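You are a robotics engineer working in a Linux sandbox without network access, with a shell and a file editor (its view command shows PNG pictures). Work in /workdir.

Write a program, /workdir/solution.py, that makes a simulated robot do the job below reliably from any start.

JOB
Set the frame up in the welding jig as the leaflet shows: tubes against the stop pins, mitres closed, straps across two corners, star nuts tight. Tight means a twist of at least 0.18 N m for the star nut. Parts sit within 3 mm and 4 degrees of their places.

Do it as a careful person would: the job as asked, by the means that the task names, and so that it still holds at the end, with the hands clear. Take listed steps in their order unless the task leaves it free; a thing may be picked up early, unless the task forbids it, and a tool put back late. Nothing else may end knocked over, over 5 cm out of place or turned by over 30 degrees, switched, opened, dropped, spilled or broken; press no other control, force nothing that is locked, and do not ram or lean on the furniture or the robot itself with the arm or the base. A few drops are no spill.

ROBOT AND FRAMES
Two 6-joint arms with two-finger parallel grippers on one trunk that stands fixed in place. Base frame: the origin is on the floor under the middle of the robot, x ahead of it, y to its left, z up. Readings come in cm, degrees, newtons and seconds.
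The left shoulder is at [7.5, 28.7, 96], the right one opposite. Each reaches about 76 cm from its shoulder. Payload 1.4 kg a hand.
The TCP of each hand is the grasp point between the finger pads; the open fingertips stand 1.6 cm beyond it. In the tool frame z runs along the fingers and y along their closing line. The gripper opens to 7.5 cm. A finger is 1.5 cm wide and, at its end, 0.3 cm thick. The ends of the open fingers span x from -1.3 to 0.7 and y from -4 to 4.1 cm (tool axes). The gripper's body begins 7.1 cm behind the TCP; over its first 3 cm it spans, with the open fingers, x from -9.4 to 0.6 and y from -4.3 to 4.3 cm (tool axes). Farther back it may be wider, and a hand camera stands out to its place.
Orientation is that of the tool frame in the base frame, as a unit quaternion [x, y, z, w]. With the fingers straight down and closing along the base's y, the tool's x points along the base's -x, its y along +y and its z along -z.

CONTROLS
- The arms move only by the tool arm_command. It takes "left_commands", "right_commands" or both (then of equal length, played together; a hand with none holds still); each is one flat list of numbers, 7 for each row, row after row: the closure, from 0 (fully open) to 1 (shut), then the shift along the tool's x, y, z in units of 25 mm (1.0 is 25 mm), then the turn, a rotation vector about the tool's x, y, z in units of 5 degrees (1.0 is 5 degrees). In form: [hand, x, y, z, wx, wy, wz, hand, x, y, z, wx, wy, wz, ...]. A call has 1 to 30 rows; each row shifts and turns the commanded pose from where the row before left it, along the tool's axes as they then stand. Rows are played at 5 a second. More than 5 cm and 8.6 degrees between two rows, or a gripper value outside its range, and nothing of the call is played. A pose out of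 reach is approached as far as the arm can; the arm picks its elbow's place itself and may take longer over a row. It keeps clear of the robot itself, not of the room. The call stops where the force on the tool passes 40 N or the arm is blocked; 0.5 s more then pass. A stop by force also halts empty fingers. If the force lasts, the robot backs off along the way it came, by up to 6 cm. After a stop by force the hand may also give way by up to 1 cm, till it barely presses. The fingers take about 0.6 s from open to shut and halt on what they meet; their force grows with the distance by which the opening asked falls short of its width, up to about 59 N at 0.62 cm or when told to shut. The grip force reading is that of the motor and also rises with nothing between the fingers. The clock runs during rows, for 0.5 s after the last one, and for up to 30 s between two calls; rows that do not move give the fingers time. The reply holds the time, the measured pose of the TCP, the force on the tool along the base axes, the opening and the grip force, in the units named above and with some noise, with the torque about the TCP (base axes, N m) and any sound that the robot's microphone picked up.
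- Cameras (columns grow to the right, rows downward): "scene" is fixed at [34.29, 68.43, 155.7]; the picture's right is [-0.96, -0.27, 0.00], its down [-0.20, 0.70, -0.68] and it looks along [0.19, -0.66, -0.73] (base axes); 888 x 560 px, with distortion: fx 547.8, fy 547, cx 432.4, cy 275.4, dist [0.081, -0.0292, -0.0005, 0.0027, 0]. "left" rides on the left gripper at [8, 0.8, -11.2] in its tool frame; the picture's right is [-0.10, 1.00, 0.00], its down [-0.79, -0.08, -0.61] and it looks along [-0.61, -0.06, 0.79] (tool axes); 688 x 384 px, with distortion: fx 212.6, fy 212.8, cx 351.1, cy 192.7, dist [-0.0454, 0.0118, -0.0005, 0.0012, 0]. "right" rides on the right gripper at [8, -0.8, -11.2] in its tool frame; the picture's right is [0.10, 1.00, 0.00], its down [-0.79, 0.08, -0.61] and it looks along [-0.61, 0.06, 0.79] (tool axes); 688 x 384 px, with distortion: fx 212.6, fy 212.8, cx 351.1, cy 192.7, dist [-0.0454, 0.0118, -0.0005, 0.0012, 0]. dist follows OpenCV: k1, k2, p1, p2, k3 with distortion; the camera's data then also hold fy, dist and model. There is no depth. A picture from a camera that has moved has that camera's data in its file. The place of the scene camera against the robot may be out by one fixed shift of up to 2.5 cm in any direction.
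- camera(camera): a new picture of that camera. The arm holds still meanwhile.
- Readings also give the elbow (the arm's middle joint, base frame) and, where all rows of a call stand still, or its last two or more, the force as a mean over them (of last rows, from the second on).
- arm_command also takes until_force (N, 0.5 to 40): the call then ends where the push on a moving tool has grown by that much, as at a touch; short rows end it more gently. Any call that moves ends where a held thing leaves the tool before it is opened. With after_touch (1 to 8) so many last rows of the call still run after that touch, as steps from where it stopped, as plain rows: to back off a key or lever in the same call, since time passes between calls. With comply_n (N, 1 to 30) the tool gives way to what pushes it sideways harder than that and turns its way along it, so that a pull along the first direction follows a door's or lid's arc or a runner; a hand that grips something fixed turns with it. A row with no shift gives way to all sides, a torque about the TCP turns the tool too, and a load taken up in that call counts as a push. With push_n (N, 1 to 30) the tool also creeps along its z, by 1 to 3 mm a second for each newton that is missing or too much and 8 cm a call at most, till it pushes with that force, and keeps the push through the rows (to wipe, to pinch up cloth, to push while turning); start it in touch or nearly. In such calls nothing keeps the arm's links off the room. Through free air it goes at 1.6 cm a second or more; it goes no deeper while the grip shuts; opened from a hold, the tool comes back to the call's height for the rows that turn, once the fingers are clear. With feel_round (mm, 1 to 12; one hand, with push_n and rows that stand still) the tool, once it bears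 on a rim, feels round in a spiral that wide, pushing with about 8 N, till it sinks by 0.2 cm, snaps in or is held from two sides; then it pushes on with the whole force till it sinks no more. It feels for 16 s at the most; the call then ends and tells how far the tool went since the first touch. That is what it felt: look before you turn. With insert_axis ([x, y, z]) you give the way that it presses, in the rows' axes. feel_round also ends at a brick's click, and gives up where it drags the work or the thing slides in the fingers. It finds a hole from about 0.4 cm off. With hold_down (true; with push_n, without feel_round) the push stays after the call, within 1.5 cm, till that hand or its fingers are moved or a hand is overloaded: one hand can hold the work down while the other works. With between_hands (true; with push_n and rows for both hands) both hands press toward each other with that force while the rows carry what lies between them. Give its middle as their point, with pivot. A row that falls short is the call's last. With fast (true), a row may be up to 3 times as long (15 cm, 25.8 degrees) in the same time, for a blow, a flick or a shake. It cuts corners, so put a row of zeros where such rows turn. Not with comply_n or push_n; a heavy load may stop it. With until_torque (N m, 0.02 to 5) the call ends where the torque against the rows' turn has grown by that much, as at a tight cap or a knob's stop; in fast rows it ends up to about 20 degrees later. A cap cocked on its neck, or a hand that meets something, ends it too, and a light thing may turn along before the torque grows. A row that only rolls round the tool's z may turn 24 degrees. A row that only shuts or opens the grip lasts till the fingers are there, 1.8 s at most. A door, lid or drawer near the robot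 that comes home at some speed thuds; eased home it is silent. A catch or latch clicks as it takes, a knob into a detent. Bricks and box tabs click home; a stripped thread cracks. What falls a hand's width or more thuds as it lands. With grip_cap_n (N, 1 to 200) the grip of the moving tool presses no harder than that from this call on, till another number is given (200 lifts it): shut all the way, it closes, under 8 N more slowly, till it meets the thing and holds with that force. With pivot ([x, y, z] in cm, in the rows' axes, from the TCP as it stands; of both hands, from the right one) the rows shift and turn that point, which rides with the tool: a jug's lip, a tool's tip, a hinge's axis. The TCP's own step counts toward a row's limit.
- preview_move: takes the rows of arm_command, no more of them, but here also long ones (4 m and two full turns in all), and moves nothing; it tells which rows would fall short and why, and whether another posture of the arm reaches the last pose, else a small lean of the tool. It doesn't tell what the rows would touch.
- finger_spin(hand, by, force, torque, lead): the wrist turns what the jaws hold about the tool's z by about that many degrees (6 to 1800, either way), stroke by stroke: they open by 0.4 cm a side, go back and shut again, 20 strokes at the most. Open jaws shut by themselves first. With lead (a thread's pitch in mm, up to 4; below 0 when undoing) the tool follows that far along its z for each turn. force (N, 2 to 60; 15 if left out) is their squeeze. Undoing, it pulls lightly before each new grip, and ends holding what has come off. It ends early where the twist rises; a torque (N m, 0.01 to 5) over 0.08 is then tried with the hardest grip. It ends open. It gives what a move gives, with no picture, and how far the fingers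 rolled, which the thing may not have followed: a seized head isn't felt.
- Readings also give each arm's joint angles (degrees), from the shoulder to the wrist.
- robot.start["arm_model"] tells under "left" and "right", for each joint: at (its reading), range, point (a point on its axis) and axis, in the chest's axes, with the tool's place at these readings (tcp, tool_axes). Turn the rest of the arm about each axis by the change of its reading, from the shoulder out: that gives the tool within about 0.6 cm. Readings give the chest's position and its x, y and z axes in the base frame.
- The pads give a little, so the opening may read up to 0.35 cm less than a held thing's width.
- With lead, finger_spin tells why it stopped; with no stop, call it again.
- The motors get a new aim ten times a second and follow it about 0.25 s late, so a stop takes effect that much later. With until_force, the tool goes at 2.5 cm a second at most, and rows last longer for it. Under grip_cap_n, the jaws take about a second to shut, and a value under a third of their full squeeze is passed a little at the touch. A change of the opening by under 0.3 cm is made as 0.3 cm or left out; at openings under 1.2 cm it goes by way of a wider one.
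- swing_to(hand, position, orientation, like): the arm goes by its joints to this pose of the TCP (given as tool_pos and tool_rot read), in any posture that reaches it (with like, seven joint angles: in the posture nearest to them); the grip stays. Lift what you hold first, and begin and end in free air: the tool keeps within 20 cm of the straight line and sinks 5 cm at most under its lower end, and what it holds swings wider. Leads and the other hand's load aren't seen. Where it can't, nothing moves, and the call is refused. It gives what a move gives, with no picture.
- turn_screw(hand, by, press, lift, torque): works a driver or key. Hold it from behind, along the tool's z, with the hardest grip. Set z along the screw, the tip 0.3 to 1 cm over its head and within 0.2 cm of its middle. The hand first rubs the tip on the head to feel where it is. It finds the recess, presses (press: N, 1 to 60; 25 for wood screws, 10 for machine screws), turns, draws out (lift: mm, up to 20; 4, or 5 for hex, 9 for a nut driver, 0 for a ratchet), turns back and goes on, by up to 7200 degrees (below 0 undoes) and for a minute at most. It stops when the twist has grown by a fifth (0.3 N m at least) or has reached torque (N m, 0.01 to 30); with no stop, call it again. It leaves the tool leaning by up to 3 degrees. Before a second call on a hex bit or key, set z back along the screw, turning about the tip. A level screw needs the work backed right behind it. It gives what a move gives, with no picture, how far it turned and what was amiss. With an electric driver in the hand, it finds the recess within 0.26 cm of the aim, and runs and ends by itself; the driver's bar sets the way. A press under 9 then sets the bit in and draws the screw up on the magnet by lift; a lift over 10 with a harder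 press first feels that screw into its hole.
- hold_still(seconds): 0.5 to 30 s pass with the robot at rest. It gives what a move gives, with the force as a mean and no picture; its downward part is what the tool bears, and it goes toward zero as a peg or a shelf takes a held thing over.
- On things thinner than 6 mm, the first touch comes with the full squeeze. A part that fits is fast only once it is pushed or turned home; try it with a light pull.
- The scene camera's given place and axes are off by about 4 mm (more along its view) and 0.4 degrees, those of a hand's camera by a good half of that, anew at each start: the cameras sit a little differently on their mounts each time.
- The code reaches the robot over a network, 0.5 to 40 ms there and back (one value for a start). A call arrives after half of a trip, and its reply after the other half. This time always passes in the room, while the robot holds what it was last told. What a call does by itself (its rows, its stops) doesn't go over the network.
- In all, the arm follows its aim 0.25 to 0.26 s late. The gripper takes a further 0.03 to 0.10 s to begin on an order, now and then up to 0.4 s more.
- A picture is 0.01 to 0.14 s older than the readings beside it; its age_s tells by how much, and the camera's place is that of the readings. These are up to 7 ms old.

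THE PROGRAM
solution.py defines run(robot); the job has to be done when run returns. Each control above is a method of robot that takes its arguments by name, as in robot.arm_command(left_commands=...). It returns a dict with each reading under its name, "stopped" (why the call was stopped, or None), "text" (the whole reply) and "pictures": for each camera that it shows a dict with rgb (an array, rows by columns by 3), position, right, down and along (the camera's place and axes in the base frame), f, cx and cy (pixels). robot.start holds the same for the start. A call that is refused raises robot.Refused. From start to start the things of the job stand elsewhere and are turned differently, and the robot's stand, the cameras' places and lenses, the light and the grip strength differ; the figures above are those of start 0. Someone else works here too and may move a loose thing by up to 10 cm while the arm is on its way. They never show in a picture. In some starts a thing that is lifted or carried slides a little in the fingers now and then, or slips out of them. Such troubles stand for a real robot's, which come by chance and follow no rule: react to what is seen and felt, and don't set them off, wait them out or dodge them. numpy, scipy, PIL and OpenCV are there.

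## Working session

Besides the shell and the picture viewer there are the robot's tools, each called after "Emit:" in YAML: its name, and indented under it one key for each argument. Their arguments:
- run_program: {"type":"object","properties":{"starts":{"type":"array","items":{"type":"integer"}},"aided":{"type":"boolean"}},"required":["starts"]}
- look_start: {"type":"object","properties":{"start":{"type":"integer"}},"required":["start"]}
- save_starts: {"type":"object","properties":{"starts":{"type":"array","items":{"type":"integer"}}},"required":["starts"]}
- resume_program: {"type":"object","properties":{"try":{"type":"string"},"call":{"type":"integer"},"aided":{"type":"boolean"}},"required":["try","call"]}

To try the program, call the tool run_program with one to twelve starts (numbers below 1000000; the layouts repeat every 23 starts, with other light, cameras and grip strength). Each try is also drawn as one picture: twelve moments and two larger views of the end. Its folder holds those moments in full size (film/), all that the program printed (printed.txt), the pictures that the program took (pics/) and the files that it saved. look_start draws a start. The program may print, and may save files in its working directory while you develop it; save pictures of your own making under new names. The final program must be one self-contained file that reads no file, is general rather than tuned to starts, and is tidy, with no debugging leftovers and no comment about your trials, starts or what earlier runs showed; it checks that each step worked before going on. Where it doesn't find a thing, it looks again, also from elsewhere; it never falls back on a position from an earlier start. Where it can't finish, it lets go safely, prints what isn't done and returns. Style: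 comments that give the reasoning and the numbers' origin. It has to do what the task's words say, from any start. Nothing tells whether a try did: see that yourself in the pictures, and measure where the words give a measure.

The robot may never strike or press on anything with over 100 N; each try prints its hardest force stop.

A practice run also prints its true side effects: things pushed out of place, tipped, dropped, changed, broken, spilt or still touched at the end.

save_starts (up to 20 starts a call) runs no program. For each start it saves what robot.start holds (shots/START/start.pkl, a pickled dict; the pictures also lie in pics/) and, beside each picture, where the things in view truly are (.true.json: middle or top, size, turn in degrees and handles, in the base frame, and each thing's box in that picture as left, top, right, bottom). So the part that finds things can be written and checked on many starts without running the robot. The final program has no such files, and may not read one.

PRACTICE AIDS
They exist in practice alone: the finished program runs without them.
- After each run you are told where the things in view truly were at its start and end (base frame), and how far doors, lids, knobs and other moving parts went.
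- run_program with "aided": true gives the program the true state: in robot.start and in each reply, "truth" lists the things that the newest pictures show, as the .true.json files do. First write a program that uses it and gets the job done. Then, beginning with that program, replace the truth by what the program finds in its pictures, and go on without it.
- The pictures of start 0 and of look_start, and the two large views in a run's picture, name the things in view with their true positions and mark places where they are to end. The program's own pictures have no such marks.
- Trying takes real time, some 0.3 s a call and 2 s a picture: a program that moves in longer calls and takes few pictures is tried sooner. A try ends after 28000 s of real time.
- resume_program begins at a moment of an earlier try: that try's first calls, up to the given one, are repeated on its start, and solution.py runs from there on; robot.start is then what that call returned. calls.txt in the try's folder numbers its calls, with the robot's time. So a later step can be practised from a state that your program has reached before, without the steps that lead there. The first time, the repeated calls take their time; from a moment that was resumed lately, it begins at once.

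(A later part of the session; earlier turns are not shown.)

```bash
cd /workdir && sed -n 1,520p solution.py
```

```text
"""Sets a mitred frame up in the welding jig: pins, tubes, straps, star nuts.

Lengths are in cm and angles in degrees.  All places are given in the jig's frame: its
origin is on the table under the plate's middle, x points away from the yellow edge,
y to the left and z up.  The plate's grid of holes is the yardstick: every picture of a
hand camera that shows it corrects that arm's model.

The hand cameras first find the plate and the loose parts.  Then, in the leaflet's order, each
part is planned for (with rests for a new grip where one grip cannot serve), taken, put in and
measured where it lies.  After any trouble the hand is emptied and the bench is searched again.
"""
from collections import namedtuple

import cv2
import numpy as np
from scipy import ndimage
from scipy.linalg import block_diag
from scipy.spatial import ConvexHull
from scipy.spatial.transform import Rotation

DEG = np.pi / 180
UP = np.array([0.0, 0.0, 1.0])


class Trouble(Exception):
    """A step did not go as planned; the caller looks again and tries anew."""


class Stopped(Trouble):
    """The robot ended a move early."""


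# ---------------------------------------------------------------- poses

def turn(axis, angle):
    """Rotation matrices about the x, y or z axis (0, 1, 2), for any array of angles."""
    c, s = np.cos(np.multiply(angle, DEG)), np.sin(np.multiply(angle, DEG))
    i, j = (axis + 1) % 3, (axis + 2) % 3
    R = np.zeros(np.shape(angle) + (3, 3))
    R[..., axis, axis], R[..., i, i], R[..., j, j], R[..., i, j], R[..., j, i] = 1, c, c, -s, s
    return R


def pose(R=np.eye(3), p=(0, 0, 0)):
    T = np.zeros(np.broadcast_shapes(np.shape(R)[:-2], np.shape(p)[:-1]) + (4, 4))
    T[..., :3, :3], T[..., :3, 3], T[..., 3, 3] = R, p, 1
    return T


def inverse(T):
    return np.linalg.inv(T)


def apply(T, points):
    """Points carried by a pose; for an array of poses, all the points by each."""
    shift = T[:3, 3] if T.ndim == 2 else T[..., None, :3, 3]
    return np.asarray(points) @ np.swapaxes(T[..., :3, :3], -1, -2) + shift


def shifted(T, shift):
    return pose(T[..., :3, :3], T[..., :3, 3] + shift)


def nudged(T, step):
    """T shifted by step[:3] and turned about its own origin by the rotation vector step[3:]."""
    R = cv2.Rodrigues(np.asarray(step[3:], float) * DEG)[0]
    return pose(R @ T[:3, :3], T[:3, 3] + step[:3])


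def gap(A, B):
    """The step that nudges A onto B."""
    spin = Rotation.from_matrix(B[:3, :3] @ A[:3, :3].T).as_rotvec(degrees=True)
    return np.r_[B[:3, 3] - A[:3, 3], spin]


def norm(v):
    return np.linalg.norm(v, axis=-1)


def unit(v):
    return v / np.maximum(norm(v), 1e-9)[..., None]


def most_like(poses, T):
    """The pose that is turned least from T."""
    return poses[(poses[:, :3, :3] * T[:3, :3]).sum((1, 2)).argmax()]


def heading(v):
    return np.degrees(np.arctan2(v[1], v[0]))


def wrap(angle, period=360):
    return (angle + period / 2) % period - period / 2


def flat(x, y, z, yaw=0.0):
    return pose(turn(2, yaw), (x, y, z))


def circle(count):
    """Unit vectors evenly round the z axis."""
    return turn(2, np.arange(count) * 360 / count)[:, :, 0]


def pointing(yaw, lean=0.0, toward=0.0):
    """Fingers down, turned by yaw, then their tips swung out by lean toward a heading."""
    return turn(2, toward) @ turn(1, -lean) @ turn(2, yaw - toward) @ turn(1, 180)


def eased(count):
    """Shares of a way, the last being 1, in steps that are half as long at both ends."""
    share = np.arange(1, count + 1) / count
    return 0.5 * share + 0.5 * share ** 2 * (3 - 2 * share)


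def slopes(function, count, step=1e-3):
    """A function's value at zero and its Jacobian there."""
    value = function(np.zeros(count))
    return value, np.stack([(function(e) - value) / step for e in np.eye(count) * step], -1)


# ---------------------------------------------------------------- the jig and its parts

SQUARE = [(1, 1), (-1, 1), (-1, -1), (1, -1)]


def at_height(outline, z):
    return np.c_[outline, np.full(len(outline), z)]


def planes_round(corners):
    """The faces of the corners' convex hull, as rows of outward normal and offset."""
    return np.unique(ConvexHull(corners).equations.round(4), axis=0)


def rounded(length, width, radius):
    arcs = circle(16)[:, :2].reshape(4, 4, 2)
    arcs = np.concatenate([arcs, np.roll(arcs, -1, 0)[:, :1]], 1)
    middles = np.multiply(SQUARE, (length / 2 - radius, width / 2 - radius))
    return (middles[:, None] + radius * arcs).reshape(-1, 2)


def mitred(length):
    """A tube from above, its long side toward +y."""
    return [(length / 2, 1), (-length / 2, 1), (2 - length / 2, -1), (length / 2 - 2, -1)]


def divided(corners):
    """A closed outline with its sides cut into pieces of 0.5 cm at most: one look at a picture for each."""
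    corners = np.array(corners, float)[:, :2]
    return np.vstack([np.linspace(a, b, int(norm(b - a) / 0.5) + 1, endpoint=False)
                      for a, b in zip(corners, np.roll(corners, -1, 0))])


def rim(outline, z):
    """The pieces of an anticlockwise outline at the height z, as (points, outward, along)."""
    after = np.roll(outline, -1, 0)
    along = at_height(unit(after - outline), 0)
    return np.stack([at_height((outline + after) / 2, z), np.cross(along, UP), along])


class Face:
    """A flat side by which a thing is known: its outline at the height z and circles (radius, z), rolled about x."""

    def __init__(self, corners, z, circles=(), roll=0):
        R = turn(0, roll)
        self.normal, self.rim = R[:, 2], rim(divided(corners), z) @ R.T
        self.circles = np.concatenate([np.zeros((3, 0, 3))] + [
            np.stack([circle(12) * radius + height * UP, circle(12), np.cross(UP, circle(12))])
            for radius, height in circles], 1) @ R.T


class Prism:
    """An outline in x and y (anticlockwise), drawn out from the height low to high."""

    def __init__(self, corners, low, high):
        corners = np.array(corners, float)[:, :2]
        self.outline, self.low, self.high = divided(corners), low, high
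        self.corners = np.vstack([at_height(corners, low), at_height(corners, high)])
        self.points = np.vstack([at_height(self.outline, low), at_height(self.outline, high)])
        self.planes, self.rim = planes_round(self.corners), rim(self.outline, high)

    def edges(self, eye, inner=True):
        """The pieces of its contour for an eye, and its inner edges, like rim as (points, outward, along)."""
        middle, normal, along = self.rim
        front, found = ((eye - middle) * normal).sum(1) > 0, []
        for z, way in ((self.high, 1), (self.low, -1)):
            if (eye[2] - z) * way > 0:
                found.append(np.stack([at_height(middle[:, :2], z), normal, along])[:, inner | ~front])
            else:
                found.append(np.stack([at_height(middle[:, :2], z), way * UP + 0 * normal, along])[:, front])
        for z in np.arange(self.low + 0.25, self.high - 0.2, 0.25):
            found.append(np.stack([at_height(self.outline, z), normal + np.roll(normal, 1, 0),
                                   UP + 0 * normal])[:, front != np.roll(front, 1)])
        return np.concatenate(found, 1)

    def blocks(self, eye, points):
        """Which of the points the prism hides from the eye; its outer 0.5 mm do not count."""
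        a = self.planes[:, :3] @ eye + self.planes[:, 3] + 0.05
        b = points @ self.planes[:, :3].T + self.planes[:, 3] + 0.05
        share = a / np.where(a == b, 1e-9, a - b)
        return np.where(a > b, share, 0).max(1, initial=0) < np.where(a > b, 1, share).min(1, initial=1)


class Kind:
    """A sort of thing: its prisms (the first has its colour), the faces that may lie on top, and its weight in N."""

    def __init__(self, name, count, tint, prisms, faces=(), period=360, weight=0.0, bore=0.0):
        self.name, self.count, self.tint, self.prisms, self.period = name, count, tint, prisms, period
        self.weight, self.bore = weight, bore
        self.top, self.bottom = prisms[0].high, min(prism.low for prism in prisms)
        self.points = np.vstack([prism.points for prism in prisms])
        self.faces = faces or [Face(prisms[0].outline, self.top)]


def tube(name, length, weight):
    """A square tube; rolled over, it shows its long or its short wall."""
    walls = [Face(np.multiply(SQUARE, (wall / 2, 1)), 1, roll=roll) for wall, roll in ((length, -90), (length - 4, 90))]
    return Kind(name, 2, "grey", [Prism(mitred(length), -1, 1)], [Face(mitred(length), 1)] + walls, weight=weight)


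class Part:
    """A thing at its pose T; put tells that a hand has laid it there."""

    def __init__(self, kind, T, put=False):
        self.kind, self.T, self.put = kind, T, put

    @property
    def place(self):
        return self.T[:3, 3]

    def distance(self, points):
        """How far the points lie outside the part; below 0 inside it."""
        points = apply(inverse(self.T), points)
        return np.min([(points @ prism.planes[:, :3].T + prism.planes[:, 3]).max(-1) for prism in self.kind.prisms], 0)

    def hides(self, eye, points):
        back = inverse(self.T)
        return np.any([prism.blocks(apply(back, eye), apply(back, points)) for prism in self.kind.prisms], 0)


# All sizes were measured in the hand cameras' pictures, against the holes' pitch of 5 cm.
TABLE_HEIGHT = 74.0
PLATE_UNDERSIDE, PLATE_TOP, PLATE_HALF, HOLE_RADIUS = 1.4, 2.6, (10.0, 15.0), 0.8
STUDS = np.array([(-2.5, 7.5), (2.5, -7.5)])
# The holes' rims are eased, so their dark begins 0.4 mm under the plate's top.
HOLES = np.array([(x, y, PLATE_TOP - 0.04) for x in np.arange(-7.5, 8, 5) for y in np.arange(-12.5, 13, 5)
                  if norm(STUDS - (x, y)).min() > 1])
STUD_TOP = PLATE_TOP + 4.7
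NUT_WIDTH = 3.75
STAR = circle(36) * (1.67 + 0.22 * np.cos(np.arange(36) * 60 * DEG))[:, None]
BAR = rounded(9.75, 2.15, 0.87)

# A pin's head is 2.4 cm high; its chamfers make it look a little lower.
PIN = Kind("stop pin", 4, "red", [Prism(circle(24) * 1.24, -1.13, 1.17), Prism(circle(16) * 0.76, -3.2, -1.13)],
           period=15, weight=1.4)
LONG, SHORT = TUBES = tube("long tube", 22.35, 2.7), tube("short tube", 12.35, 1.4)
STRAP = Kind("strap", 2, "yellow", [Prism(BAR, -0.5, 0.5)], [Face(BAR, 0.5, [(0.48, 0.5)])], 180, weight=1.5, bore=0.48)
NUT = Kind("star nut", 2, "black", [Prism(STAR, -0.05, 1.05), Prism(circle(12) * 1.04, -1.05, -0.05)],
           [Face(STAR, 1.05, [(0.38, 1.05), (0.66, 1.05)]), Face(STAR, 0.05, [(0.38, 1.05), (1.04, 1.05)], 180)],
           60, bore=0.66)
HOLDER = Kind("pin holder", 1, "green", [Prism(rounded(20.8, 5.6, 0.6), -1.2, 1.2)], period=180)
PLATE = Kind("plate", 1, "grey", [Prism(rounded(2 * PLATE_HALF[0], 2 * PLATE_HALF[1], 0.3), PLATE_UNDERSIDE, PLATE_TOP)])
STUD = Kind("stud", 2, "grey", [Prism(circle(8) * 0.42, PLATE_TOP + 1.3, STUD_TOP),
                                Prism(circle(6) * 0.8, PLATE_TOP, PLATE_TOP + 1.3)])
STUD.points = np.vstack([at_height(circle(8)[:, :2] * 0.42, z) for z in np.arange(STUD_TOP, PLATE_TOP, -0.8)]
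                        + [STUD.prisms[1].points])
JIG = [Part(PLATE, pose())] + [Part(STUD, flat(*stud, 0)) for stud in STUDS]


# ---------------------------------------------------------------- the hand's shape

FULL_OPENING, FINGERTIP = 7.5, 1.6
# A finger as the hand's camera shows it, from tip to root, in the tool's frame: the height
# z, where its back edge lies in x, and its thickness.  Its front edge stays at x = 0.6.
FINGER = np.array([(1.6, -0.44, 0.30), (0, -1.83, 0.52), (-2, -3.08, 1.09), (-4, -6.0, 1.97),
                   (-5.3, -9.3, 2.45), (-6.6, -9.3, 2.75)])
FINGER_FRONT = 0.6


def box(*spans):
    return np.array(np.meshgrid(*spans)).reshape(3, -1).T


def hand_solids(opening):
    """The corners of the convex pieces that the fingers and the gripper's body consist of."""
    sections = [box((back, FINGER_FRONT), (opening / 2, opening / 2 + thick), z) for z, back, thick in FINGER]
    pieces = [np.vstack(sections[:3]), np.vstack(sections[2:])]
    return pieces + [piece * (1, -1, 1) for piece in pieces] + [box((-9.4, 0.7), (-4.6, 4.6), (-6.6, -20))]


def finger_points(opening):
    """Points over both fingers, the tips first, so close that no stud passes between them."""
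    points = []
    for z in np.r_[FINGERTIP:-3:-0.4, -3.5:-7:-0.8]:
        back, thick = (np.interp(-z, -FINGER[:, 0], FINGER[:, k]) for k in (1, 2))
        across = np.linspace(back, FINGER_FRONT, int((FINGER_FRONT - back) / 1.1) + 2)
        points.append(box(across, np.outer((1, -1), (opening / 2, opening / 2 + thick)).ravel(), z))
    return np.vstack(points)


# The gripper's body, and the camera, which sits at (8, -11.2) and looks 37.6 degrees toward
# the fingers.  Their lowest edges were felt out on the bench with the hand leaning both ways.
BODY_POINTS = np.vstack([box(np.linspace(-10.2, 1.2, 11), np.linspace(-5, 5, 9), -6.3),
                         box((-10.2, 1.2), np.linspace(-5, 5, 9), (-8, -10)),
                         box(np.linspace(-1.8, 1.8, 4), np.linspace(-2.6, 2.6, 5), (-2.2, -0.9, 0.4, 1.6))
                         @ turn(1, 37.6) + (8, 0, -11.2)])


def hand_points(opening):
    return np.vstack([finger_points(opening), BODY_POINTS])


def finger_outline(opening):
    """The fingers' edges that the camera sees against the room: (points, outward, along)."""
    z, back, thick = FINGER[::-1].T
    front_z, back_z = np.linspace(1.1, -5, 22), np.linspace(1.3, -2, 14)
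    front = np.c_[np.full(22, FINGER_FRONT), opening / 2 + np.interp(front_z, z, thick), front_z]
    rear = np.c_[np.interp(back_z, z, back), np.full(14, opening / 2), back_z]
    edges = np.array([np.r_[front, rear], np.repeat([(0, 1, 0), (0, -1, 0)], (22, 14), 0),
                      unit(np.r_[np.gradient(front, axis=0), np.gradient(rear, axis=0)])])
    return np.concatenate([edges, edges * (1, -1, 1)], 1)


# ---------------------------------------------------------------- pictures

class View:
    """A picture with its lens and its camera's pose T (axes: right, down, along)."""

    def __init__(self, picture):
        self.K = np.array([[picture["f"], 0, picture["cx"]], [0, picture["fy"], picture["cy"]], [0, 0, 1]])
        self.dist = np.array(picture["dist"], float)
        axes = np.array([picture["right"], picture["down"], picture["along"]]).T
        self.T = pose(Rotation.from_matrix(axes).as_matrix(), picture["position"])
        self.rgb = cv2.GaussianBlur(picture["rgb"].astype(np.float32), (0, 0), 0.7)
        self.grey = self.rgb.mean(-1)
        self.free = np.ones(self.grey.shape, np.float32)     # 0 where the hand itself shows

    def project(self, points, T=None):
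        T = self.T if T is None else T
        c = (points - T[:3, 3]) @ T[:3, :3]
        depth = np.maximum(c[..., 2], 1e-3)
        # The lens formula folds back far outside the picture, so such points are held off.
        x, y = np.clip(c[..., 0] / depth, -2.5, 2.5), np.clip(c[..., 1] / depth, -2.5, 2.5)
        k1, k2, p1, p2, k3 = self.dist
        r = x * x + y * y
        gain = 1 + r * (k1 + r * (k2 + r * k3))
        u = x * gain + 2 * p1 * x * y + p2 * (r + 2 * x * x)
        v = y * gain + 2 * p2 * x * y + p1 * (r + 2 * y * y)
        return np.stack([self.K[0, 0] * u + self.K[0, 2], self.K[1, 1] * v + self.K[1, 2]], -1)

    def rays(self, pixels):
        n = cv2.undistortPointsIter(np.array(pixels, float).reshape(-1, 1, 2), self.K, self.dist,
                                    None, None, (cv2.TERM_CRITERIA_COUNT, 20, 0)).reshape(-1, 2)
        return unit(np.c_[n, np.ones(len(n))] @ self.T[:3, :3].T)

    def ground(self, pixels, z):
        """Where the pixels' rays meet the level z."""
        d = self.rays(pixels)
        return self.T[:3, 3] + d * ((z - self.T[2, 3]) / np.minimum(d[:, 2], -1e-3))[:, None]

    @staticmethod
    def sample(image, pixels):
        """The image between its pixels; 0 outside."""
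        if not pixels.size:
            return np.zeros(pixels.shape[:-1] + image.shape[2:])
        uv = pixels.astype(np.float32).reshape(-1, pixels.shape[-2], 2)
        out = cv2.remap(image, uv[..., 0], uv[..., 1], cv2.INTER_LINEAR)
        return out.reshape(pixels.shape[:-1] + image.shape[2:])

    def paint(self, image, solids, T, margin):
        """Blanks an image where convex solids show, and so many pixels round them."""
        for corners in solids:
            outline = cv2.convexHull(np.rint(self.project(corners, T)).astype(np.int32))
            cv2.fillConvexPoly(image, outline, 0)
            cv2.polylines(image, [outline], True, 0, 2 * margin)

    def sees(self, points):
        return self.sample(self.free, self.project(points)) > 0.99

    def doubt_at(self, point):
        """The covariance with which the error of the camera's pose displaces a point."""
        lever = np.c_[np.eye(3), np.cross(np.eye(3), point - self.T[:3, 3]).T * DEG]
        return lever @ self.doubt @ lever.T + 0.02 ** 2 * np.eye(3)


def grid(middle, reach, z, step):
    """A field of points at the level z, for looking at a picture as if from above."""
    x, y = np.meshgrid(*(m + np.arange(-r, r + 1e-6, step) for m, r in zip(middle, np.broadcast_to(reach, 2))),
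                       indexing="ij")
    return np.stack([x, y, np.full_like(x, z)], -1)


def find_edges(view, image, points, outward, along, reach, T=None, darker=False):
    """Seeks, across each piece of outline, the steepest rise of the image toward the outside.

    In a colour image a change either way counts, but only a fall where darker is true.
    Returns the pixels found, the outline's normals in the picture and the rise per pixel.
    """
    uv = view.project(points, T)
    tangent = unit(view.project(points + 0.01 * along, T) - uv)
    normal = tangent[:, ::-1] * (1, -1)
    normal *= np.sign(((view.project(points + 0.01 * outward, T) - uv) * normal).sum(1))[:, None]
    steps = np.arange(-reach - 1.5, reach + 1.51, 0.5)
    line = uv[:, None] + steps[:, None] * normal[:, None]
    profile = sum(view.sample(image, line + side * tangent[:, None]) for side in (-0.7, 0, 0.7)) / 3
    rise = 2 * ndimage.gaussian_filter1d(profile, 1.2, axis=1, order=1, mode="nearest")
    if rise.ndim == 3:
        rise = norm(rise) * ((rise.sum(-1) < 0) | ~np.reshape(darker, (-1, 1)))
    clear = ndimage.minimum_filter1d(view.sample(view.free, line), 7, axis=1, mode="nearest") > 0.99
    peak = (rise[:, 1:-1] > rise[:, :-2]) & (rise[:, 1:-1] >= rise[:, 2:]) & clear[:, 1:-1]
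    merit = peak * rise[:, 1:-1] * np.exp(-0.5 * (steps[1:-1] / reach) ** 2)
    i, k = np.arange(len(uv)), merit.argmax(1) + 1
    a, b, c = rise[i, k - 1], rise[i, k], rise[i, k + 1]
    offset = steps[k] + 0.25 * np.clip((a - c) / np.minimum(a - 2 * b + c, -1e-9), -2, 2)
    return uv + offset[:, None] * normal, normal, np.where(merit.max(1) > 0, b, 0)


def robust_step(misses, jacobian, weights, prior, drift, scale):
    """Least squares that discounts misses beyond scale pixels.

    prior is the information on the unknowns beforehand, drift how far they have left their
    prior mean.  Returns the step, the information that the misses add and their weights.
    """
    step = np.zeros(jacobian.shape[1])
    for _ in range(6):
        w = weights / (1 + ((misses + jacobian @ step) / scale) ** 2) ** 1.5
        info = (jacobian * w[:, None]).T @ jacobian
        step = -np.linalg.solve(info + prior, jacobian.T @ (w * misses) + prior @ drift)
    return step, info, w


# ---------------------------------------------------------------- seeing the plate

def dark_spots(view, middle, reach, z):
    """Places at the level z that are darker than a ring round them, as the holes are."""
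    points = grid(middle, reach, z, 0.2)
    uv = view.project(points)
    shade = cv2.GaussianBlur(np.log(view.sample(view.grey, uv) + 6), (0, 0), 1.7)
    ring = np.stack([np.roll(shade, tuple(d), (0, 1)) for d in np.rint(circle(8)[:, :2] * 7).astype(int)])
    depth = (np.sort(ring, 0)[1] - shade) * (ndimage.minimum_filter(view.sample(view.free, uv), 9) > 0.99)
    peaks = (depth == ndimage.maximum_filter(depth, 11)) & (depth > 0.2)
    return points[peaks], uv[peaks]


def lay_grid(spots, yaws, scales, reach):
    """The best ways to lay the plate's holes on the spots: (score, yaw, scale, middle)."""
    low = spots[:, :2].min(0) - 40
    field = np.ones(np.ceil((spots[:, :2].max(0) + 40 - low) / 0.2).astype(int), np.uint8)
    field[tuple(np.rint((spots[:, :2] - low) / 0.2).astype(int).T)] = 0
    field = np.exp(-(cv2.distanceTransform(field, cv2.DIST_L2, 5) * 0.2 / 0.9) ** 2)
    ways = []
    for yaw in yaws:
        for scale in scales:
            holes = (HOLES @ turn(2, yaw).T)[:, :2] * scale
            middles = (spots[:, None, :2] - holes).reshape(-1, 2)
            middles = middles[norm(middles) < reach]
            if len(middles):
                cells = np.rint((middles[:, None] + holes - low) / 0.2).astype(int)
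                score = field[cells[..., 0], cells[..., 1]].sum(1)
                ways.append((score.max(), yaw, scale, middles[score.argmax()]))
    return sorted(ways, key=lambda way: -way[0])


def fit_spots(view, T, pixels, holes, prior):
    """Moves the camera pose T so that the holes fall on the pixels where they were seen."""
    start = T
    for scale in (12, 4, 2):
        misses, J = slopes(lambda s: (view.project(holes, nudged(T, s)) - pixels).ravel(), 6)
        T = nudged(T, robust_step(misses, J, np.ones(len(misses)), prior, gap(start, T), scale)[0])
    return T


def fit_rims(view, T, holes, expected, prior):
    """Fits the camera pose T to the holes' rims: (pose, information, holes that agree)."""
    outward = np.tile(circle(16), (len(holes), 1))
    centres = np.repeat(holes, 16, 0)
    # Blur makes dark holes look smaller, so their radius is a seventh unknown.
    prior7, widen = np.diag(np.full(7, 1 / 0.04 ** 2)), 0.0
    prior7[:6, :6] = prior
    for reach in (3, 2, 1.5):
        rims = centres + (HOLE_RADIUS + widen) * outward
        found, normal, rise = find_edges(view, view.grey, rims, outward, np.cross(UP, outward), reach, T)
        misses, J = slopes(lambda s: ((view.project(rims + s[6] * outward, nudged(T, s[:6])) - found)
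                                      * normal).sum(1), 7)
        step, info, w = robust_step(misses, J, np.clip(rise / 3 - 0.5, 0, 1), prior7,
                                    np.r_[gap(expected, T), widen], reach / 2.5)
        T, widen = nudged(T, step[:6]), widen + step[6]
    info = info[:6, :6] - np.outer(info[:6, 6], info[6, :6]) / (info[6, 6] + prior7[6, 6])
    return T, info, w.reshape(-1, 16).mean(1) > 0.4


def yellow_edge(view, T):
    """How much yellower the plate's near edge is than its far edge, with the camera at T."""
    def yellowness(x):
        points = np.c_[np.full(15, x), np.linspace(-12, 12, 15), np.full(15, PLATE_TOP)]
        rgb = view.sample(view.rgb, view.project(points, T)) + 6
        return np.percentile(np.log(rgb[:, 1] / rgb[:, 2]), 70)
    return yellowness(0.3 - PLATE_HALF[0]) - yellowness(PLATE_HALF[0] - 0.6)


def search_plate(view):
    """The camera's pose over the plate, wherever on the bench that stands, or None.

    The view's own pose is the one that the robot reads, in the base frame.
    """
    z = TABLE_HEIGHT + PLATE_TOP
    spots, pixels = dark_spots(view, (52, 12), (31, 69), z)         # all that the arms can reach
    if len(spots) < 12:
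        return None
    # Readings that are 6 degrees out stretch the view from above by up to a tenth.
    loose = np.diag(1 / np.array([4.0, 4, 4, 6, 6, 6]) ** 2)
    best, most = None, 14           # a grid laid one step beside the true one explains fewer
    for _, yaw, scale, middle in lay_grid(spots, np.arange(-90, 90, 3), (0.9, 0.95, 1, 1.05, 1.1), 200)[:6]:
        for half_turn in (0, 180):
            plate = flat(*middle, z - PLATE_TOP, yaw + half_turn)
            apart = norm(apply(plate, HOLES * (scale, scale, 1))[:, None] - spots)
            near = apart.min(1) < 1.3
            T = fit_spots(view, inverse(plate) @ view.T, pixels[apart.argmin(1)[near]], HOLES[near], loose)
```

```bash
cd /workdir && sed -n 520,1080p solution.py
```

```text
            T = fit_spots(view, inverse(plate) @ view.T, pixels[apart.argmin(1)[near]], HOLES[near], loose)
            T, _, agree = fit_rims(view, T, HOLES, T, loose)
            if agree.sum() > most and yellow_edge(view, T) > 0.3:
                best, most = T, agree.sum()
    return best


def sight_plate(view, holes, spread):
    """Corrects view.T, whose covariance is spread, by the holes; returns the information won."""
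    holes = holes[view.sees(holes)]
    # Holes that are seen flatter than 14 degrees are slits of two pixels or so.
    holes = holes[unit(view.T[:3, 3] - holes)[:, 2] > 0.25]
    if len(holes) < 3:
        return None
    prior, T = inverse(spread), view.T
    spots, pixels = dark_spots(view, (0, 0), 17, PLATE_TOP)
    ways = lay_grid(spots, (-3, -1.5, 0, 1.5, 3), (1,), 2.3) if len(spots) else []   # under half a pitch
    if ways and ways[0][0] > 2.5:
        apart = norm(apply(flat(*ways[0][3], 0, ways[0][1]), holes)[:, None] - spots)
        near = apart.min(1) < 1.0
        if near.sum() >= 3:
            T = fit_spots(view, T, pixels[apart.argmin(1)[near]], holes[near], prior / 4)
    T, _, agree = fit_rims(view, T, holes, view.T, prior)
    if agree.sum() < 3:
        return None
    view.T, info, agree = fit_rims(view, T, holes[agree], view.T, prior)
    return info


# ---------------------------------------------------------------- seeing the parts

def ramp(value, low, high):
    return np.clip((value - low) / (high - low), 0, 1)


def hues(rgb):
    """Log ratios red/green and green/blue, which light and shade hardly change."""
    return -np.diff(np.log(rgb + 8))


def wood_hue(view):
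    """The hues of the bench round the plate: the reference that takes out a camera's colour cast."""
    points = grid((2, 0), (14, 30), 0, 1.0)
    points = points[(abs(points[..., :2]) > np.add(PLATE_HALF, 2)).any(-1) & view.sees(points)]
    return np.median(hues(view.sample(view.rgb, view.project(points))), 0)


def tint_maps(view, wood):
    """How red, yellow, green and grey each pixel is, from 0 to 1.

    The ramps lie about half way between the wood's hues and those of the parts in glare.
    """
    warm, sunny = np.moveaxis(hues(cv2.GaussianBlur(view.rgb, (0, 0), 0.6)) - wood, -1, 0)
    red, green = ramp(warm, 0.22, 0.45), ramp(-warm, 0.28, 0.42)
    neither = (1 - red) * (1 - green)
    grey, light = ramp(-sunny, 0.07, 0.17) * neither, np.log(view.grey + 8)
    # Black takes on the bench's hue where that is all that lights it.
    black = np.maximum(grey, ramp(np.median(light) - light, 0.9, 1.3) * (1 - green))
    return {"red": red, "green": green, "grey": grey, "black": black, "light": light,
            "yellow": ramp(sunny - 0.6 * warm, 0.12, 0.24) * ramp(sunny, 0, 0.1) * neither}


def detail(eye, points):
    """Pixels to the cm on a level surface, in its foreshortened direction (the lens has f = 212)."""
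    way = eye - points
    return 212 * np.maximum(way[..., 2], 0) / (way ** 2).sum(-1)


def in_sight(view, points, others):
    """Which points show in the picture, hidden neither by the hand nor by other things."""
    seen, eye = view.sees(points), view.T[:3, 3]
    for other in others:
        if seen.any() and norm(other.place - points.mean(0)) < 24:
            seen &= ~other.hides(eye, points)
    return seen


def find_seams(view, points, outward, along):
    """Seeks a thin dark line between two tubes across each point: how far out it begins, and how wide it is.

    A seam is about 70 % dark, so its width follows from the light that it swallows.  It counts
    as wide where there is no tube on both sides of it.
    """
    across = np.arange(-0.6, 0.61, 0.05)
    lines = points[:, None] + across[:, None] * outward[:, None]
    shade = sum(view.sample(view.grey, view.project(lines + side * along[:, None])) + 1 for side in (-0.15, 0, 0.15))
    ends = shade[:, [0, -1]]
    dark = np.maximum(0.99 - shade / ends.min(1)[:, None], 1e-6)
    width = np.where(ends.max(1) < 1.3 * ends.min(1), dark.sum(1) * 0.05 / 0.7, 1)
    return dark ** 2 @ across / (dark ** 2).sum(1) - width / 2, width


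def telling_edges(part, eye):
    """The edges by which an eye in a part's own frame knows it, in groups; the first bounds the part's colour.

    Of flat things only the upper face counts, as their sides mirror the bench.  A pin shows all its
    edges; a fallen nut, being black all over, only its contour.  Also says whether the part may hide some.
    """
    kind = part.kind
    if kind is PIN:
        return [prism.edges(eye) for prism in kind.prisms], True
    face = max(kind.faces, key=lambda face: face.normal @ (part.T[2, :3] + 0.7 * unit(eye)))
    circles = [face.circles] if face.normal @ unit(eye) > 0.3 else []
    if kind is NUT and part.T[2, 2] < 0.95:
        contours = [prism.edges(eye, inner=False) for prism in kind.prisms]
        return [edges[:, ~other.blocks(eye, 2 * edges[0] - eye)]
                for edges, other in zip(contours, kind.prisms[::-1])] + circles, True
    return [face.rim] + circles, False


def outline_misses(view, part, others, reach):
    """Compares a part's edges with a picture: their misses in pixels, slopes and weights.

    An edge counts where the part's own colour lies just inside it.
    """
    kind, camera = part.kind, inverse(part.T) @ view.T
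    pieces, whole = telling_edges(part, camera[:3, 3])
    points, outward, along = np.concatenate(pieces, 1)
    world, away = apply(part.T, points), outward @ part.T[:3, :3].T
    # At a mitre, a tube ends where the dark gap begins, not where the next tube does.
    tubes = [other for other in others if other.kind in TUBES and kind in TUBES]
    apart, beyond = (np.min([np.full(len(world), 9)] + [tube.distance(world + out * away - 0.5 * UP) for tube in tubes], 0)
                     for out in (0, 0.7))
    seen = in_sight(view, world, others + [part] * whole) & ((beyond < 0) | (apart > 0.4))
    begin, width = np.zeros(len(world)), np.ones(len(world))
    if (mitre := seen & (beyond < 0)).any():
        begin[mitre], width[mitre] = find_seams(view, world[mitre], away[mitre], along[mitre] @ part.T[:3, :3].T)
    shut = width < 0.015            # where no seam shows, the tube reaches right up to the next
    begin[shut], width[shut] = apart[shut], 0.03
    if not seen.any():
        return np.zeros(0), np.zeros((0, 6)), np.zeros(0)
    found, normal, rise = find_edges(view, view.rgb, points[seen], outward[seen], along[seen], reach, camera, mitre[seen])
    thin = width[seen] < 0.15
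    found[thin], rise[thin] = view.project(world + begin[:, None] * away)[seen][thin], 100 * width[seen][thin] + 1.5
    own, world = view.sample(view.tints[kind.tint], found - 2 * normal), world[seen]
    coloured = (np.arange(len(points)) < pieces[0].shape[1])[seen]
    weight = ramp(rise, 1.5, 5) * np.where(coloured, own, 1 - own if kind is PIN else 1)
    misses = ((view.project(world + 0.01 * np.eye(4, 3, -1)[:, None]) - found) * normal).sum(-1)
    slope = (misses[1:] - misses[0]).T / 0.01
    return misses[0], np.c_[slope, np.cross(world - part.place, slope) * DEG], weight


def freedom(shift, spin, axes=np.eye(3), pivot=np.zeros(3)):
    """The information of a prior with these spreads along and about three axes through a pivot."""
    A = np.kron(np.eye(2), axes.T)
    A[:3, 3:] = axes.T @ np.cross(np.eye(3), pivot).T * DEG
    return A.T @ np.diag(1 / np.r_[shift, spin] ** 2.0) @ A


# How far a thing may be from its guess, along and about x, y and z, by how it is supported.
RESTING = freedom((1.5, 1.5, 0.01), (0.05, 0.05, 15))
TUMBLED = freedom((1.5, 1.5, 1), (12, 12, 15))
ON_STUD = freedom((0.03, 0.03, 0.4), (0.3, 0.3, 15))


def fit_part(views, part, others, prior=RESTING, reaches=(6, 4, 2.5, 2)):
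    """The part, moved onto its edges in the pictures; each may show it displaced by its own doubt.

    It also bears: seen, how many pieces of edge are in sight; share, how many of these are found;
    fit, that share in the direction that agrees least; and apparent, its pose in the last picture.
    """
    T, offsets = part.T, np.zeros((len(views), 3))
    if part.kind is PIN:            # a turn about its own axis does not show
        prior = prior + freedom((1e3, 1e3, 1e3), (1e3, 1e3, 0.01), T[:3, :3])
    prior = block_diag(prior, *(inverse(view.doubt_at(part.place)) for view in views))
    for reach in reaches:
        misses, J, weights = zip(*(outline_misses(view, Part(part.kind, shifted(T, offset)), others, reach)
                                   for view, offset in zip(views, offsets)))
        step, _, agree = robust_step(np.concatenate(misses), np.c_[np.vstack(J), block_diag(*(j[:, :3] for j in J))],
                                     np.concatenate(weights), prior, np.r_[gap(part.T, T), offsets.ravel()], reach / 2)
        T, offsets = nudged(T, step[:6]), offsets + step[6:].reshape(-1, 3)
    fitted = Part(part.kind, T)
    fitted.seen, fitted.apparent = len(agree), shifted(T, offsets[-1])
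    fitted.share = agree.sum() / max(len(agree), 0.4 * len(part.kind.prisms[0].outline))
    # A tube that lies shifted along itself still has its long edges in place, but not its ends.
    sideways = np.vstack(J)[:, :3] @ T[:3, :2]
    found, shown = ((sideways.T * weights) @ sideways + 20 * np.eye(2) for weights in (agree, 1))
    worst = np.linalg.eigvals(np.linalg.solve(shown, found)).real.min()
    fitted.fit = min(fitted.share, worst + 0.15)
    return fitted


def fit_either_way(views, part, others, *how):
    """Like fit_part, but a pin is also tried end for end, as its head looks the same both ways.

    Behind an upright pin there are many edges that pass for a shank, so one picture does not tell.
    """
    fitted, upright = fit_part(views, part, others, *how), abs(part.T[2, 2]) > 0.7
    if part.kind is PIN and len(views) > upright:
        flipped = fit_part(views, Part(PIN, fitted.T @ pose(turn(1, 180))), others, *how)
        chance = 0.3 if upright else 0.2        # the share of edges that is found where there are none
        if (flipped.share - chance) * flipped.seen > (fitted.share - chance) * fitted.seen + 2:
            return flipped
    return fitted


def is_there(part, caution=0.0):
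    """Whether a fit is good enough.

    Round things fit from 0.4 up and 0.3 at most where they are not.  Straight edges are easier
    to see, from 0.55 up, but half of them still match when the thing is shifted along itself.
    """
    return part.fit > (0.33 if part.kind in (PIN, NUT) else 0.45) + caution


def from_above(views, tint, points, others):
    """How much of a tint the pictures show at the points, the finer views counting more."""
    total, weights = np.zeros(points.shape[:-1]), 1.0
    for view in views:
        uv, shown, free = view.project(points), view.tints[tint].copy(), view.free.copy()
        for other in others:
            solid, camera = [other.kind.prisms[0].corners], inverse(other.T) @ view.T
            if other.kind is PLATE and points[0, 0, 2] < PLATE_TOP:     # it hides what is lower
                view.paint(free, solid, camera, 1)
            elif other.kind is not PLATE and other.kind.tint == tint:   # what is known must not be found again
                view.paint(shown, solid, camera, 1)
        # A pixel's width and the doubt of the camera's pose both blur the place.
        blur = 1 / np.clip(detail(view.T[:3, 3], points), 0.01, 8) ** 2 + np.trace(view.doubt_at(points.mean((0, 1)))) / 3
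        weight = view.sample(free, uv) / blur
        total, weights = total + weight * view.sample(shown, uv), weights + weight
    return (total / weights).astype(np.float32)


def stencil(outline, step, bore=0.0):
    """A filter that gives the mean inside an outline less the mean in a band round it and in its bore."""
    half = int(norm(outline).max() / step) + 5
    inside = np.zeros((2 * half + 1,) * 2, np.uint8)
    cv2.fillPoly(inside, [np.rint((outline[:, ::-1] / step + half) * 16).astype(np.int32)], 1, shift=4)
    band = cv2.dilate(inside, np.ones((5, 5), np.uint8)) - inside
    radii = norm(grid((0, 0), half, 0, 1)) * step
    inside = cv2.erode(inside, np.ones((3, 3), np.uint8)) * (radii >= 1.2 * bore)
    band = band + 5 * (radii < 0.8 * bore)
    return (inside / inside.sum() - band / band.sum()).astype(np.float32)


def peaks(score, least, count):
    """The cells of a map's highest local maxima."""
    cells = np.argwhere((score == ndimage.maximum_filter(score, 7)) & (score > least))
    return [tuple(cell) for cell in cells[np.argsort(-score[tuple(cells.T)])[:count]]]


def over_plate(points, margin=0.0):
    return (abs(points[..., :2]) < np.add(PLATE_HALF, margin)).all(-1)


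def flat_spots(views, kind, others, middle, reach, support):
    """Level poses on a support of some height at which a flat thing's top face fits its colour."""
    points = grid(middle, reach, support + kind.top - kind.bottom, 0.25)
    shown, yaws = from_above(views, kind.tint, points, others), np.arange(0, kind.period, 3)
    if kind.tint in ("grey", "black"):
        near = over_plate(points, 2.5)
        if points[0, 0, 2] > PLATE_TOP and near.any():      # the plate is grey too, but darker than a tube
            light = from_above(views, "light", points, [])
            shown[near] *= ramp(abs(light - np.median(light[near])), 0.1, 0.35)[near]
        shown -= cv2.morphologyEx(shown, cv2.MORPH_OPEN, np.ones((25, 25)))     # floor and leaflet are over 6 cm broad
    outline = at_height(kind.prisms[0].outline, 0)
    scores = np.array([cv2.filter2D(shown, -1, stencil((outline @ turn(2, yaw).T)[:, :2], 0.25, kind.bore),
                                    borderType=cv2.BORDER_REPLICATE) for yaw in yaws])
    return [flat(*points[cell][:2], support - kind.bottom, yaws[scores[:, cell[0], cell[1]].argmax()] + flip)
            for cell in peaks(scores.max(0), 0.3, 4) for flip in ((0, 180) if kind.period == 360 else (0,))]


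def stray_spots(views, others):
    """The two places where the plate shows most edges that belong neither to its holes nor to known things.

    A black thing is no darker than the plate in all lights, but the plate is smooth and shadows are soft.
    """
    points, total, weights = grid((0, 0), PLATE_HALF, PLATE_TOP + 1, 0.25), 0.0, 20.0
    for view in views:
        beside = np.ones_like(view.free)
        view.paint(beside, [at_height(np.multiply(SQUARE, np.subtract(PLATE_HALF, 1)), PLATE_TOP)], view.T, 1)
        bare = view.free * (1 - beside)
        view.paint(bare, HOLES[:, None] + HOLE_RADIUS * circle(8), view.T, 2)
        for other in others[1:]:
            view.paint(bare, [prism.corners for prism in other.kind.prisms], inverse(other.T) @ view.T, 3)
        # The camera's grain bends the log of the brightness by about 0.01 from pixel to pixel.
        edges = ramp(abs(cv2.Laplacian(cv2.GaussianBlur(view.tints["light"], (0, 0), 0.8), -1)), 0.02, 0.04)
        uv = view.project(points)
        weight = view.sample(bare, uv) * np.minimum(detail(view.T[:3, 3], points), 8) ** 2
< truncated lines 280-303 >
...support >= PLATE_TOP and over_plate(T[:3, 3]):
                guesses += [(T @ pose(R), RESTING) for R in level]
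            if support or dropped and kind is NUT:
                guesses += [(T @ pose(R), TUMBLED) for R in aslant]
    return guesses


def pin_guesses(views, others, middle, reach):
    """Poses of a pin under the reddest places, with their priors."""
    upright, fallen = [np.eye(3)], slanted(90, 30) + [turn(1, 180)]
    disc, guesses, reddest = stencil(circle(16)[:, :2] * 1.2, 0.25).clip(-0.004), [], []
    # What the pin rests on, and its head's height there.
    for ground, z, turns in ((None, 1.24, fallen), (None, 3.2, upright), (HOLDER, 3.7, upright + fallen),
                             (PLATE, PLATE_TOP + 1.2, upright + fallen), (PLATE, PLATE_TOP + 3.2, upright)):
        points = grid(middle, reach, z, 0.25)
        score = cv2.filter2D(from_above(views, "red", points, others), -1, disc)
        reddest += [(score[cell], points[cell]) for cell in peaks(score, 0.35, 1)]
        for other in others:
            if other.kind in (HOLDER, PLATE):
                inside = other.distance(points * (1, 1, 0) + (other.place[2] + other.kind.top - 0.6) * UP) < -0.5
                score *= inside if other.kind is ground else ~inside
        if ground in (None, *(other.kind for other in others)):
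            guesses += [(pose(R, points[cell]), RESTING) for cell in peaks(score, 0.35, 2) for R in turns]
    for _, place in sorted(reddest, key=lambda entry: -entry[0])[:2]:
        guesses += [(pose(R, place), TUMBLED) for slant in (25, 55, 85) for R in slanted(slant, 60)]
    return guesses


def finest(views, place):
    """The four views that show a place in most detail."""
    return sorted((view for view in views if view.sees(place[None])[0]), key=lambda view: -detail(view.T[:3, 3], place))[:4]


def plausible(part, prior, others):
    """Whether a thing can be at this pose: it rests on something and is inside nothing."""
    def apart(points, things):
        return np.min([other.distance(apply(part.T, points)) for other in things], initial=9)

    # The middle of the thinnest part lies 5 mm deep.  Shanks go into holes, and studs through things.
    body = part.kind.prisms[0]
    solid = body.points if part.kind is PIN or prior is ON_STUD else part.kind.points
    if apart(solid, others) < -0.4 or apart([body.corners.mean(0)], others[len(JIG):]) < 0.33:
        return False
    propped, lowest = apart(part.kind.points, others) < 0.5, apply(part.T, part.kind.points)[:, 2].min()
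    if lowest < -0.5 or lowest > 0.5 and not propped and prior is not ON_STUD:
        return False
    if prior is TUMBLED:            # it has to be clearly aslant; a slight slant needs something to lean on
        level = abs(part.T[2, 1:3]).max() if part.kind in TUBES else abs(part.T[2, 2])
        return level < np.cos((3 if propped else 20) * DEG)
    sunk = part.kind is PIN and part.T[2, 2] > 0.9 and over_plate(part.place) and part.place[2] < PLATE_TOP + 2
    return not sunk or norm(HOLES[:, :2] - part.place[:2]).min() < 0.3


def right_way_up(views, nut, others):
    """Whether a nut shows its brass ring in its top, where that fills a fifth of the disc tested, and none in its boss."""
    for side in (1, -1):
        disc = apply(nut.T, np.vstack([radius * circle(12) for radius in (0.4, 0.65, 0.9)]) + side * NUT.top * UP)
        brass = [view.sample(view.tints["yellow"], view.project(disc)).mean() for view in views
                 if side * nut.T[:3, 2] @ unit(view.T[:3, 3] - nut.place) > 0.5 and in_sight(view, disc, others).all()]
        if brass and (max(brass) > 0.07) != (side > 0):
            return False
    return True


def seek(views, kind, others, guesses, caution):
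    """The best fitting thing of a kind that any of the guesses leads to; or None.  Caution asks for a better fit."""
    def luck(part, prior):          # free to tumble, a fit catches some 15 pieces of edge anywhere
        return 15 / max(part.seen, 15) * (prior is TUMBLED)

    def merit(entry):               # lying level is also likelier
        return entry[0].fit - luck(*entry[:2]) - 0.04 * (entry[1] is TUMBLED)

    found = [(Part(kind, T), prior, finest(views, T[:3, 3])) for T, prior in guesses]
    for wide, reaches, keep in (((10, 7), (6, 3), 5), ((), (3, 2, 2), 1)):
        # The guesses for what has fallen over are rougher.
        found = [(fit_part(best, part, others, prior, wide * bool(prior is TUMBLED or part.T[2, 2] < -0.9) + reaches),
                  prior, best) for part, prior, best in found if best]
        found = [(part, prior, best) for part, prior, best in found
                 if plausible(part, prior, others) and (kind is not NUT or right_way_up(best, part, others))]
        found = sorted(found, key=merit, reverse=True)[:keep]
    if found:
        part, prior, best = found[0]
        part = fit_either_way(best, part, others, prior, (2,))
        return part if is_there(part, max(luck(part, prior), 0.05 + caution)) else None


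# ---------------------------------------------------------------- the arms

# Link lengths and the elbow's built-in bend, from robot.start["arm_model"].  Joints here
# are: swivel, shoulder, elbow, wrist pitch, wrist yaw and roll, signed alike for both arms.
SHOULDER_OUT, UPPER_ARM, FOREARM, WRIST_LINK, ELBOW_BEND = 2.0, 26.4, 25.22, 7.4, 13.77
WRIST = np.array([-4.4, 0.0, -16.63])       # where yaw and roll axes cross, in the tool's frame
JOINT_LOW = np.array([-140, -85, ELBOW_BEND, -88, -88, -118])
JOINT_HIGH = np.array([140, 118, 175, 88, 88, 118])
# The slab that carries the arms ends 10 cm ahead of their mounts.  So the TCP, the wrist, the
# camera and the gripper's far corners stay so far ahead of a mount: that, their bulk and 2 cm or so.
BULGES, AHEAD = np.array([(0, 0, 0), WRIST, (8, 0, -11.2), (-10.2, -5, -8), (-10.2, 5, -8)]), (15, 16, 15.5, 12, 12)
ROW_UNITS = np.array([2.5, 2.5, 2.5, 5, 5, 5])          # cm and degrees to 1.0 in a row of arm_command
# A moving joint trails its aim by its friction over its stiffness (measured, degrees): so much
# when unburdened, and so much more under its full burden.
TRAIL, TRAIL_BURDENED = np.array([0.31, 0.47, 0.57, 0.33, 0.43, 0.44]), np.array([0, 0.35, 0, 0.25, 0, 0])
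YIELD = np.array([0.72, 0.72, 0.72, 5.7, 5.7, 5.7]) / 100       # degrees that a joint gives to 1 N cm (measured)

# What the readings miss, as mean and spread of each unknown: the mount's shift and tilt,
# the joints' zero points, their sag under gravity, the gears' play, the camera's seat, and
# a remainder in each joint that lasts only while the posture does.  They come from comparing
# the readings with the camera's pose over the plate's holes in many postures.
MOUNT, ZERO, SAG, PLAY, SEAT, REST = (slice(0, 6), slice(6, 12), slice(12, 16), slice(16, 22),
                                      slice(22, 28), slice(28, 34))
ERROR_MEAN = np.r_[np.zeros(12), 0.3, 0.2, 0.6, -0.4, 0.18, 0.05, 0.03, 0.02, 0.06, 0.05, np.zeros(12)]
ERROR_SPREAD = np.r_[3, 3, 1.5, 1, 1, 4, 0.3, 1, 1, 3, 3, 3, 0.3, 0.4, 0.4, 0.3, 0.05, [0.03] * 5,
                     [0.25] * 3, [0.25] * 3, 0.06, 0.06, 0.08, 0.1, 0.1, 0.1]


def forward(q):
    """The tool's pose from the arm's mount, for any array of joint readings."""
    swivel, shoulder, elbow, pitch, yaw, roll = np.moveaxis(q, -1, 0)
    slants = np.stack([shoulder, shoulder + elbow - ELBOW_BEND, shoulder + elbow + pitch], -1) * DEG
    links = np.array([[UPPER_ARM], [FOREARM], [WRIST_LINK]])
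    plane = turn(2, swivel)
    R = plane @ turn(1, shoulder + elbow + pitch) @ turn(0, yaw) @ turn(2, roll)
    return pose(R, plane[..., 0] * (SHOULDER_OUT + np.sin(slants) @ links) + UP * (np.cos(slants) @ links) - R @ WRIST)


def backward(T):
    """The joints (elbow up) for any array of tool poses from the mount; out of reach, the stretched arm's."""
    R = T[..., :3, :3]
    wrist = T[..., :3, 3] + R @ WRIST
    swivel = np.degrees(np.arctan2(wrist[..., 1], wrist[..., 0]))
    M = turn(2, -swivel) @ R
    slope = np.arctan2(M[..., 0, 2], M[..., 2, 2]) % (2 * np.pi)
    out = norm(wrist[..., :2]) - SHOULDER_OUT - WRIST_LINK * np.sin(slope)
    high = wrist[..., 2] - WRIST_LINK * np.cos(slope)
    cosine = np.clip((out ** 2 + high ** 2 - UPPER_ARM ** 2 - FOREARM ** 2) / (2 * UPPER_ARM * FOREARM), -1, 1)
    bend = np.arccos(cosine)
    shoulder = np.arctan2(out, high) - np.arctan2(FOREARM * np.sin(bend), UPPER_ARM + FOREARM * cosine)
    elbow = bend + ELBOW_BEND * DEG
    return np.stack([swivel * DEG, shoulder, elbow, slope - shoulder - elbow,
                     -np.arcsin(np.clip(M[..., 1, 2], -1, 1)), np.arctan2(M[..., 1, 0], M[..., 1, 1])], -1) / DEG


def burden(q):
    """The share of the arm's own weight that bears on each joint."""
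    upper, fore, hand = np.sin(np.radians([q[..., 1], q[..., 1] + q[..., 2] - ELBOW_BEND, q[..., 1:4].sum(-1)]))
    none = np.zeros_like(upper)
    return np.stack([none, upper + 0.6 * fore + 0.1 * hand, fore + 0.2 * hand, hand, np.sin(q[..., 4] * DEG), none], -1)


def give(q, point, weight):
    """How far the joints give to a weight (N) at a point of the tool."""
    return -YIELD * weight * slopes(lambda s: apply(forward(q + s), point)[2], 6)[1] / DEG


def joint_room(q):
    """Degrees to the nearest joint's end; each cm of reach left in the elbow counts as 3 degrees."""
    reach = (UPPER_ARM + FOREARM) * (1 - np.cos((q[..., 2] - ELBOW_BEND) / 2 * DEG))
    return np.minimum(np.minimum(q - JOINT_LOW, JOINT_HIGH - q).min(-1), 3 * reach)


class Arm:
    """One arm with its hand and camera, and a Kalman filter of what its readings miss."""

    def __init__(self, robot, side):
        self.robot, self.side = robot, side
        self.sign = 1 if side == "left" else -1
        model = robot.start["arm_model"][side]
        self.mount = pose(p=(*model["point"][0][:2], robot.start["chest position"][2]))
        self.opening = self.asked = FULL_OPENING
        self.note(robot.start)
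        axes = Rotation.from_matrix(np.array(model["tool_axes"]).T).as_matrix()
        self.camera = inverse(pose(axes, robot.start[side + "_tool_pos"])) @ View(robot.start["pictures"][side]).T
        self.base = self.mount                   # the mount in the jig's frame, once that is found
        self.errors, self.spread = ERROR_MEAN.copy(), np.diag(ERROR_SPREAD ** 2)
        self.slack = np.zeros(6)                 # on which flank of its gear each joint lies, -1 to 1
        self.q_seen = self.home = self.q
        self.aim = None                          # the commanded pose, where it is known
        self.load = None                         # the held part, with its pose in the tool's frame
        self.wood = None                         # the bench's hues in this camera
        self.find_seat(View(robot.start["pictures"][side]))
        self.field = View(robot.start["pictures"][side])         # what the camera sees past the open hand
        self.field.paint(self.field.free, hand_solids(FULL_OPENING), self.lens(), 6)
        self.field.free = ndimage.minimum_filter(self.field.free, 15, mode="constant")

    # ---- readings and the model

    def note(self, reply):
        """Takes in a reply.  The joints read to 0.1 degree only; the tool's place refines them."""
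        j = reply[self.side + "_joint angles"]
        q = np.array([-self.sign * j[0], j[1], j[3], j[4], -self.sign * (j[5] - 90), -self.sign * j[6]])
        place = np.array(reply[self.side + "_tool_pos"]) - self.mount[:3, 3]
        miss, J = slopes(lambda s: forward(q + s)[:3, 3] - place, 6)
        self.q = q - np.linalg.solve(J.T @ J + 0.1 * np.eye(6), J.T @ miss)
        self.opening, self.reply = reply[self.side + "_opening"], reply
        return reply

    def bent(self, q, errors):
        """What the joints truly are beyond their readings q."""
        return errors[ZERO] + errors[REST] + burden(q) * np.r_[0, errors[SAG], 0] - errors[PLAY] * self.slack

    def droop(self, q):
        return give(q, self.load.place, self.load.kind.weight) if self.load else np.zeros(6)

    def tool(self, q=None, errors=None):
        """The tool's true pose at the readings q, or now."""
        q, errors = self.q if q is None else q, self.errors if errors is None else errors
        return nudged(self.base, errors[MOUNT]) @ forward(q + self.bent(q, errors))

    def from_mount(self, T):
        return inverse(nudged(self.base, self.errors[MOUNT])) @ T

    def lens(self, errors=None):
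        """The camera's true pose in the tool's frame."""
        return nudged(self.camera, (self.errors if errors is None else errors)[SEAT])

    def joints(self, T):
        """The readings at which the tool truly is at T (any array of poses)."""
        true = backward(self.from_mount(T))
        return true - self.bent(true - self.errors[ZERO], self.errors)

    def play(self, T):
        """How many degrees of joint travel are left at any array of tool poses; none out of reach."""
        bulges = apply(self.from_mount(T), BULGES)
        clear = (bulges[..., 0] > AHEAD).all(-1) & (self.sign * bulges[..., 0, 1] > -50)     # the other arm is 60 cm aside
        return np.where(clear, joint_room(self.joints(T)), -99)

    def trunk_room(self, q):
        """How much farther from the robot than need be the hand is at any array of readings; over the mount it is free."""
        bulges = apply(self.from_mount(self.tool(q)), BULGES)
        return np.maximum(bulges[..., 0] - AHEAD, bulges[..., 2] - 2).min(-1)

    def holding(self, goal, shift):
        """The tool's pose that has the load so far from the goal."""
        return shifted(goal @ inverse(self.load.T), shift)

    def over(self, goal):
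        """How high the load is over the goal."""
        return (self.tool() @ self.load.T - goal)[2, 3]

    def picture(self):
        view = View(self.robot.camera(camera=self.side)["pictures"][self.side])
        view.T = self.tool() @ self.lens()
        view.paint(view.free, hand_solids(self.opening), self.lens(), 2)
        return view

    def find_seat(self, view):
        """Measures how the camera sits on the hand, by the outline of the wide open fingers."""
        points, outward, along = finger_outline(FULL_OPENING)
        view.free[:] = 1
        prior, seat = inverse(self.spread[SEAT, SEAT]), self.errors[SEAT].copy()
        for reach in (7, 4, 3, 2, 2):
            found, normal, rise = find_edges(view, view.grey, points, outward, along, reach, nudged(self.camera, seat))
            misses, J = slopes(lambda s: ((view.project(points, nudged(self.camera, seat + s)) - found)
                                          * normal).sum(1), 6)
            step, info, _ = robust_step(misses, J, np.clip(rise / 3 - 0.5, 0, 1), prior,
                                        seat - self.errors[SEAT], reach / 2.5)
            seat += step
        self.errors[SEAT], self.spread[SEAT, SEAT] = seat, inverse(prior + info)

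    def learn(self, view, holes):
```

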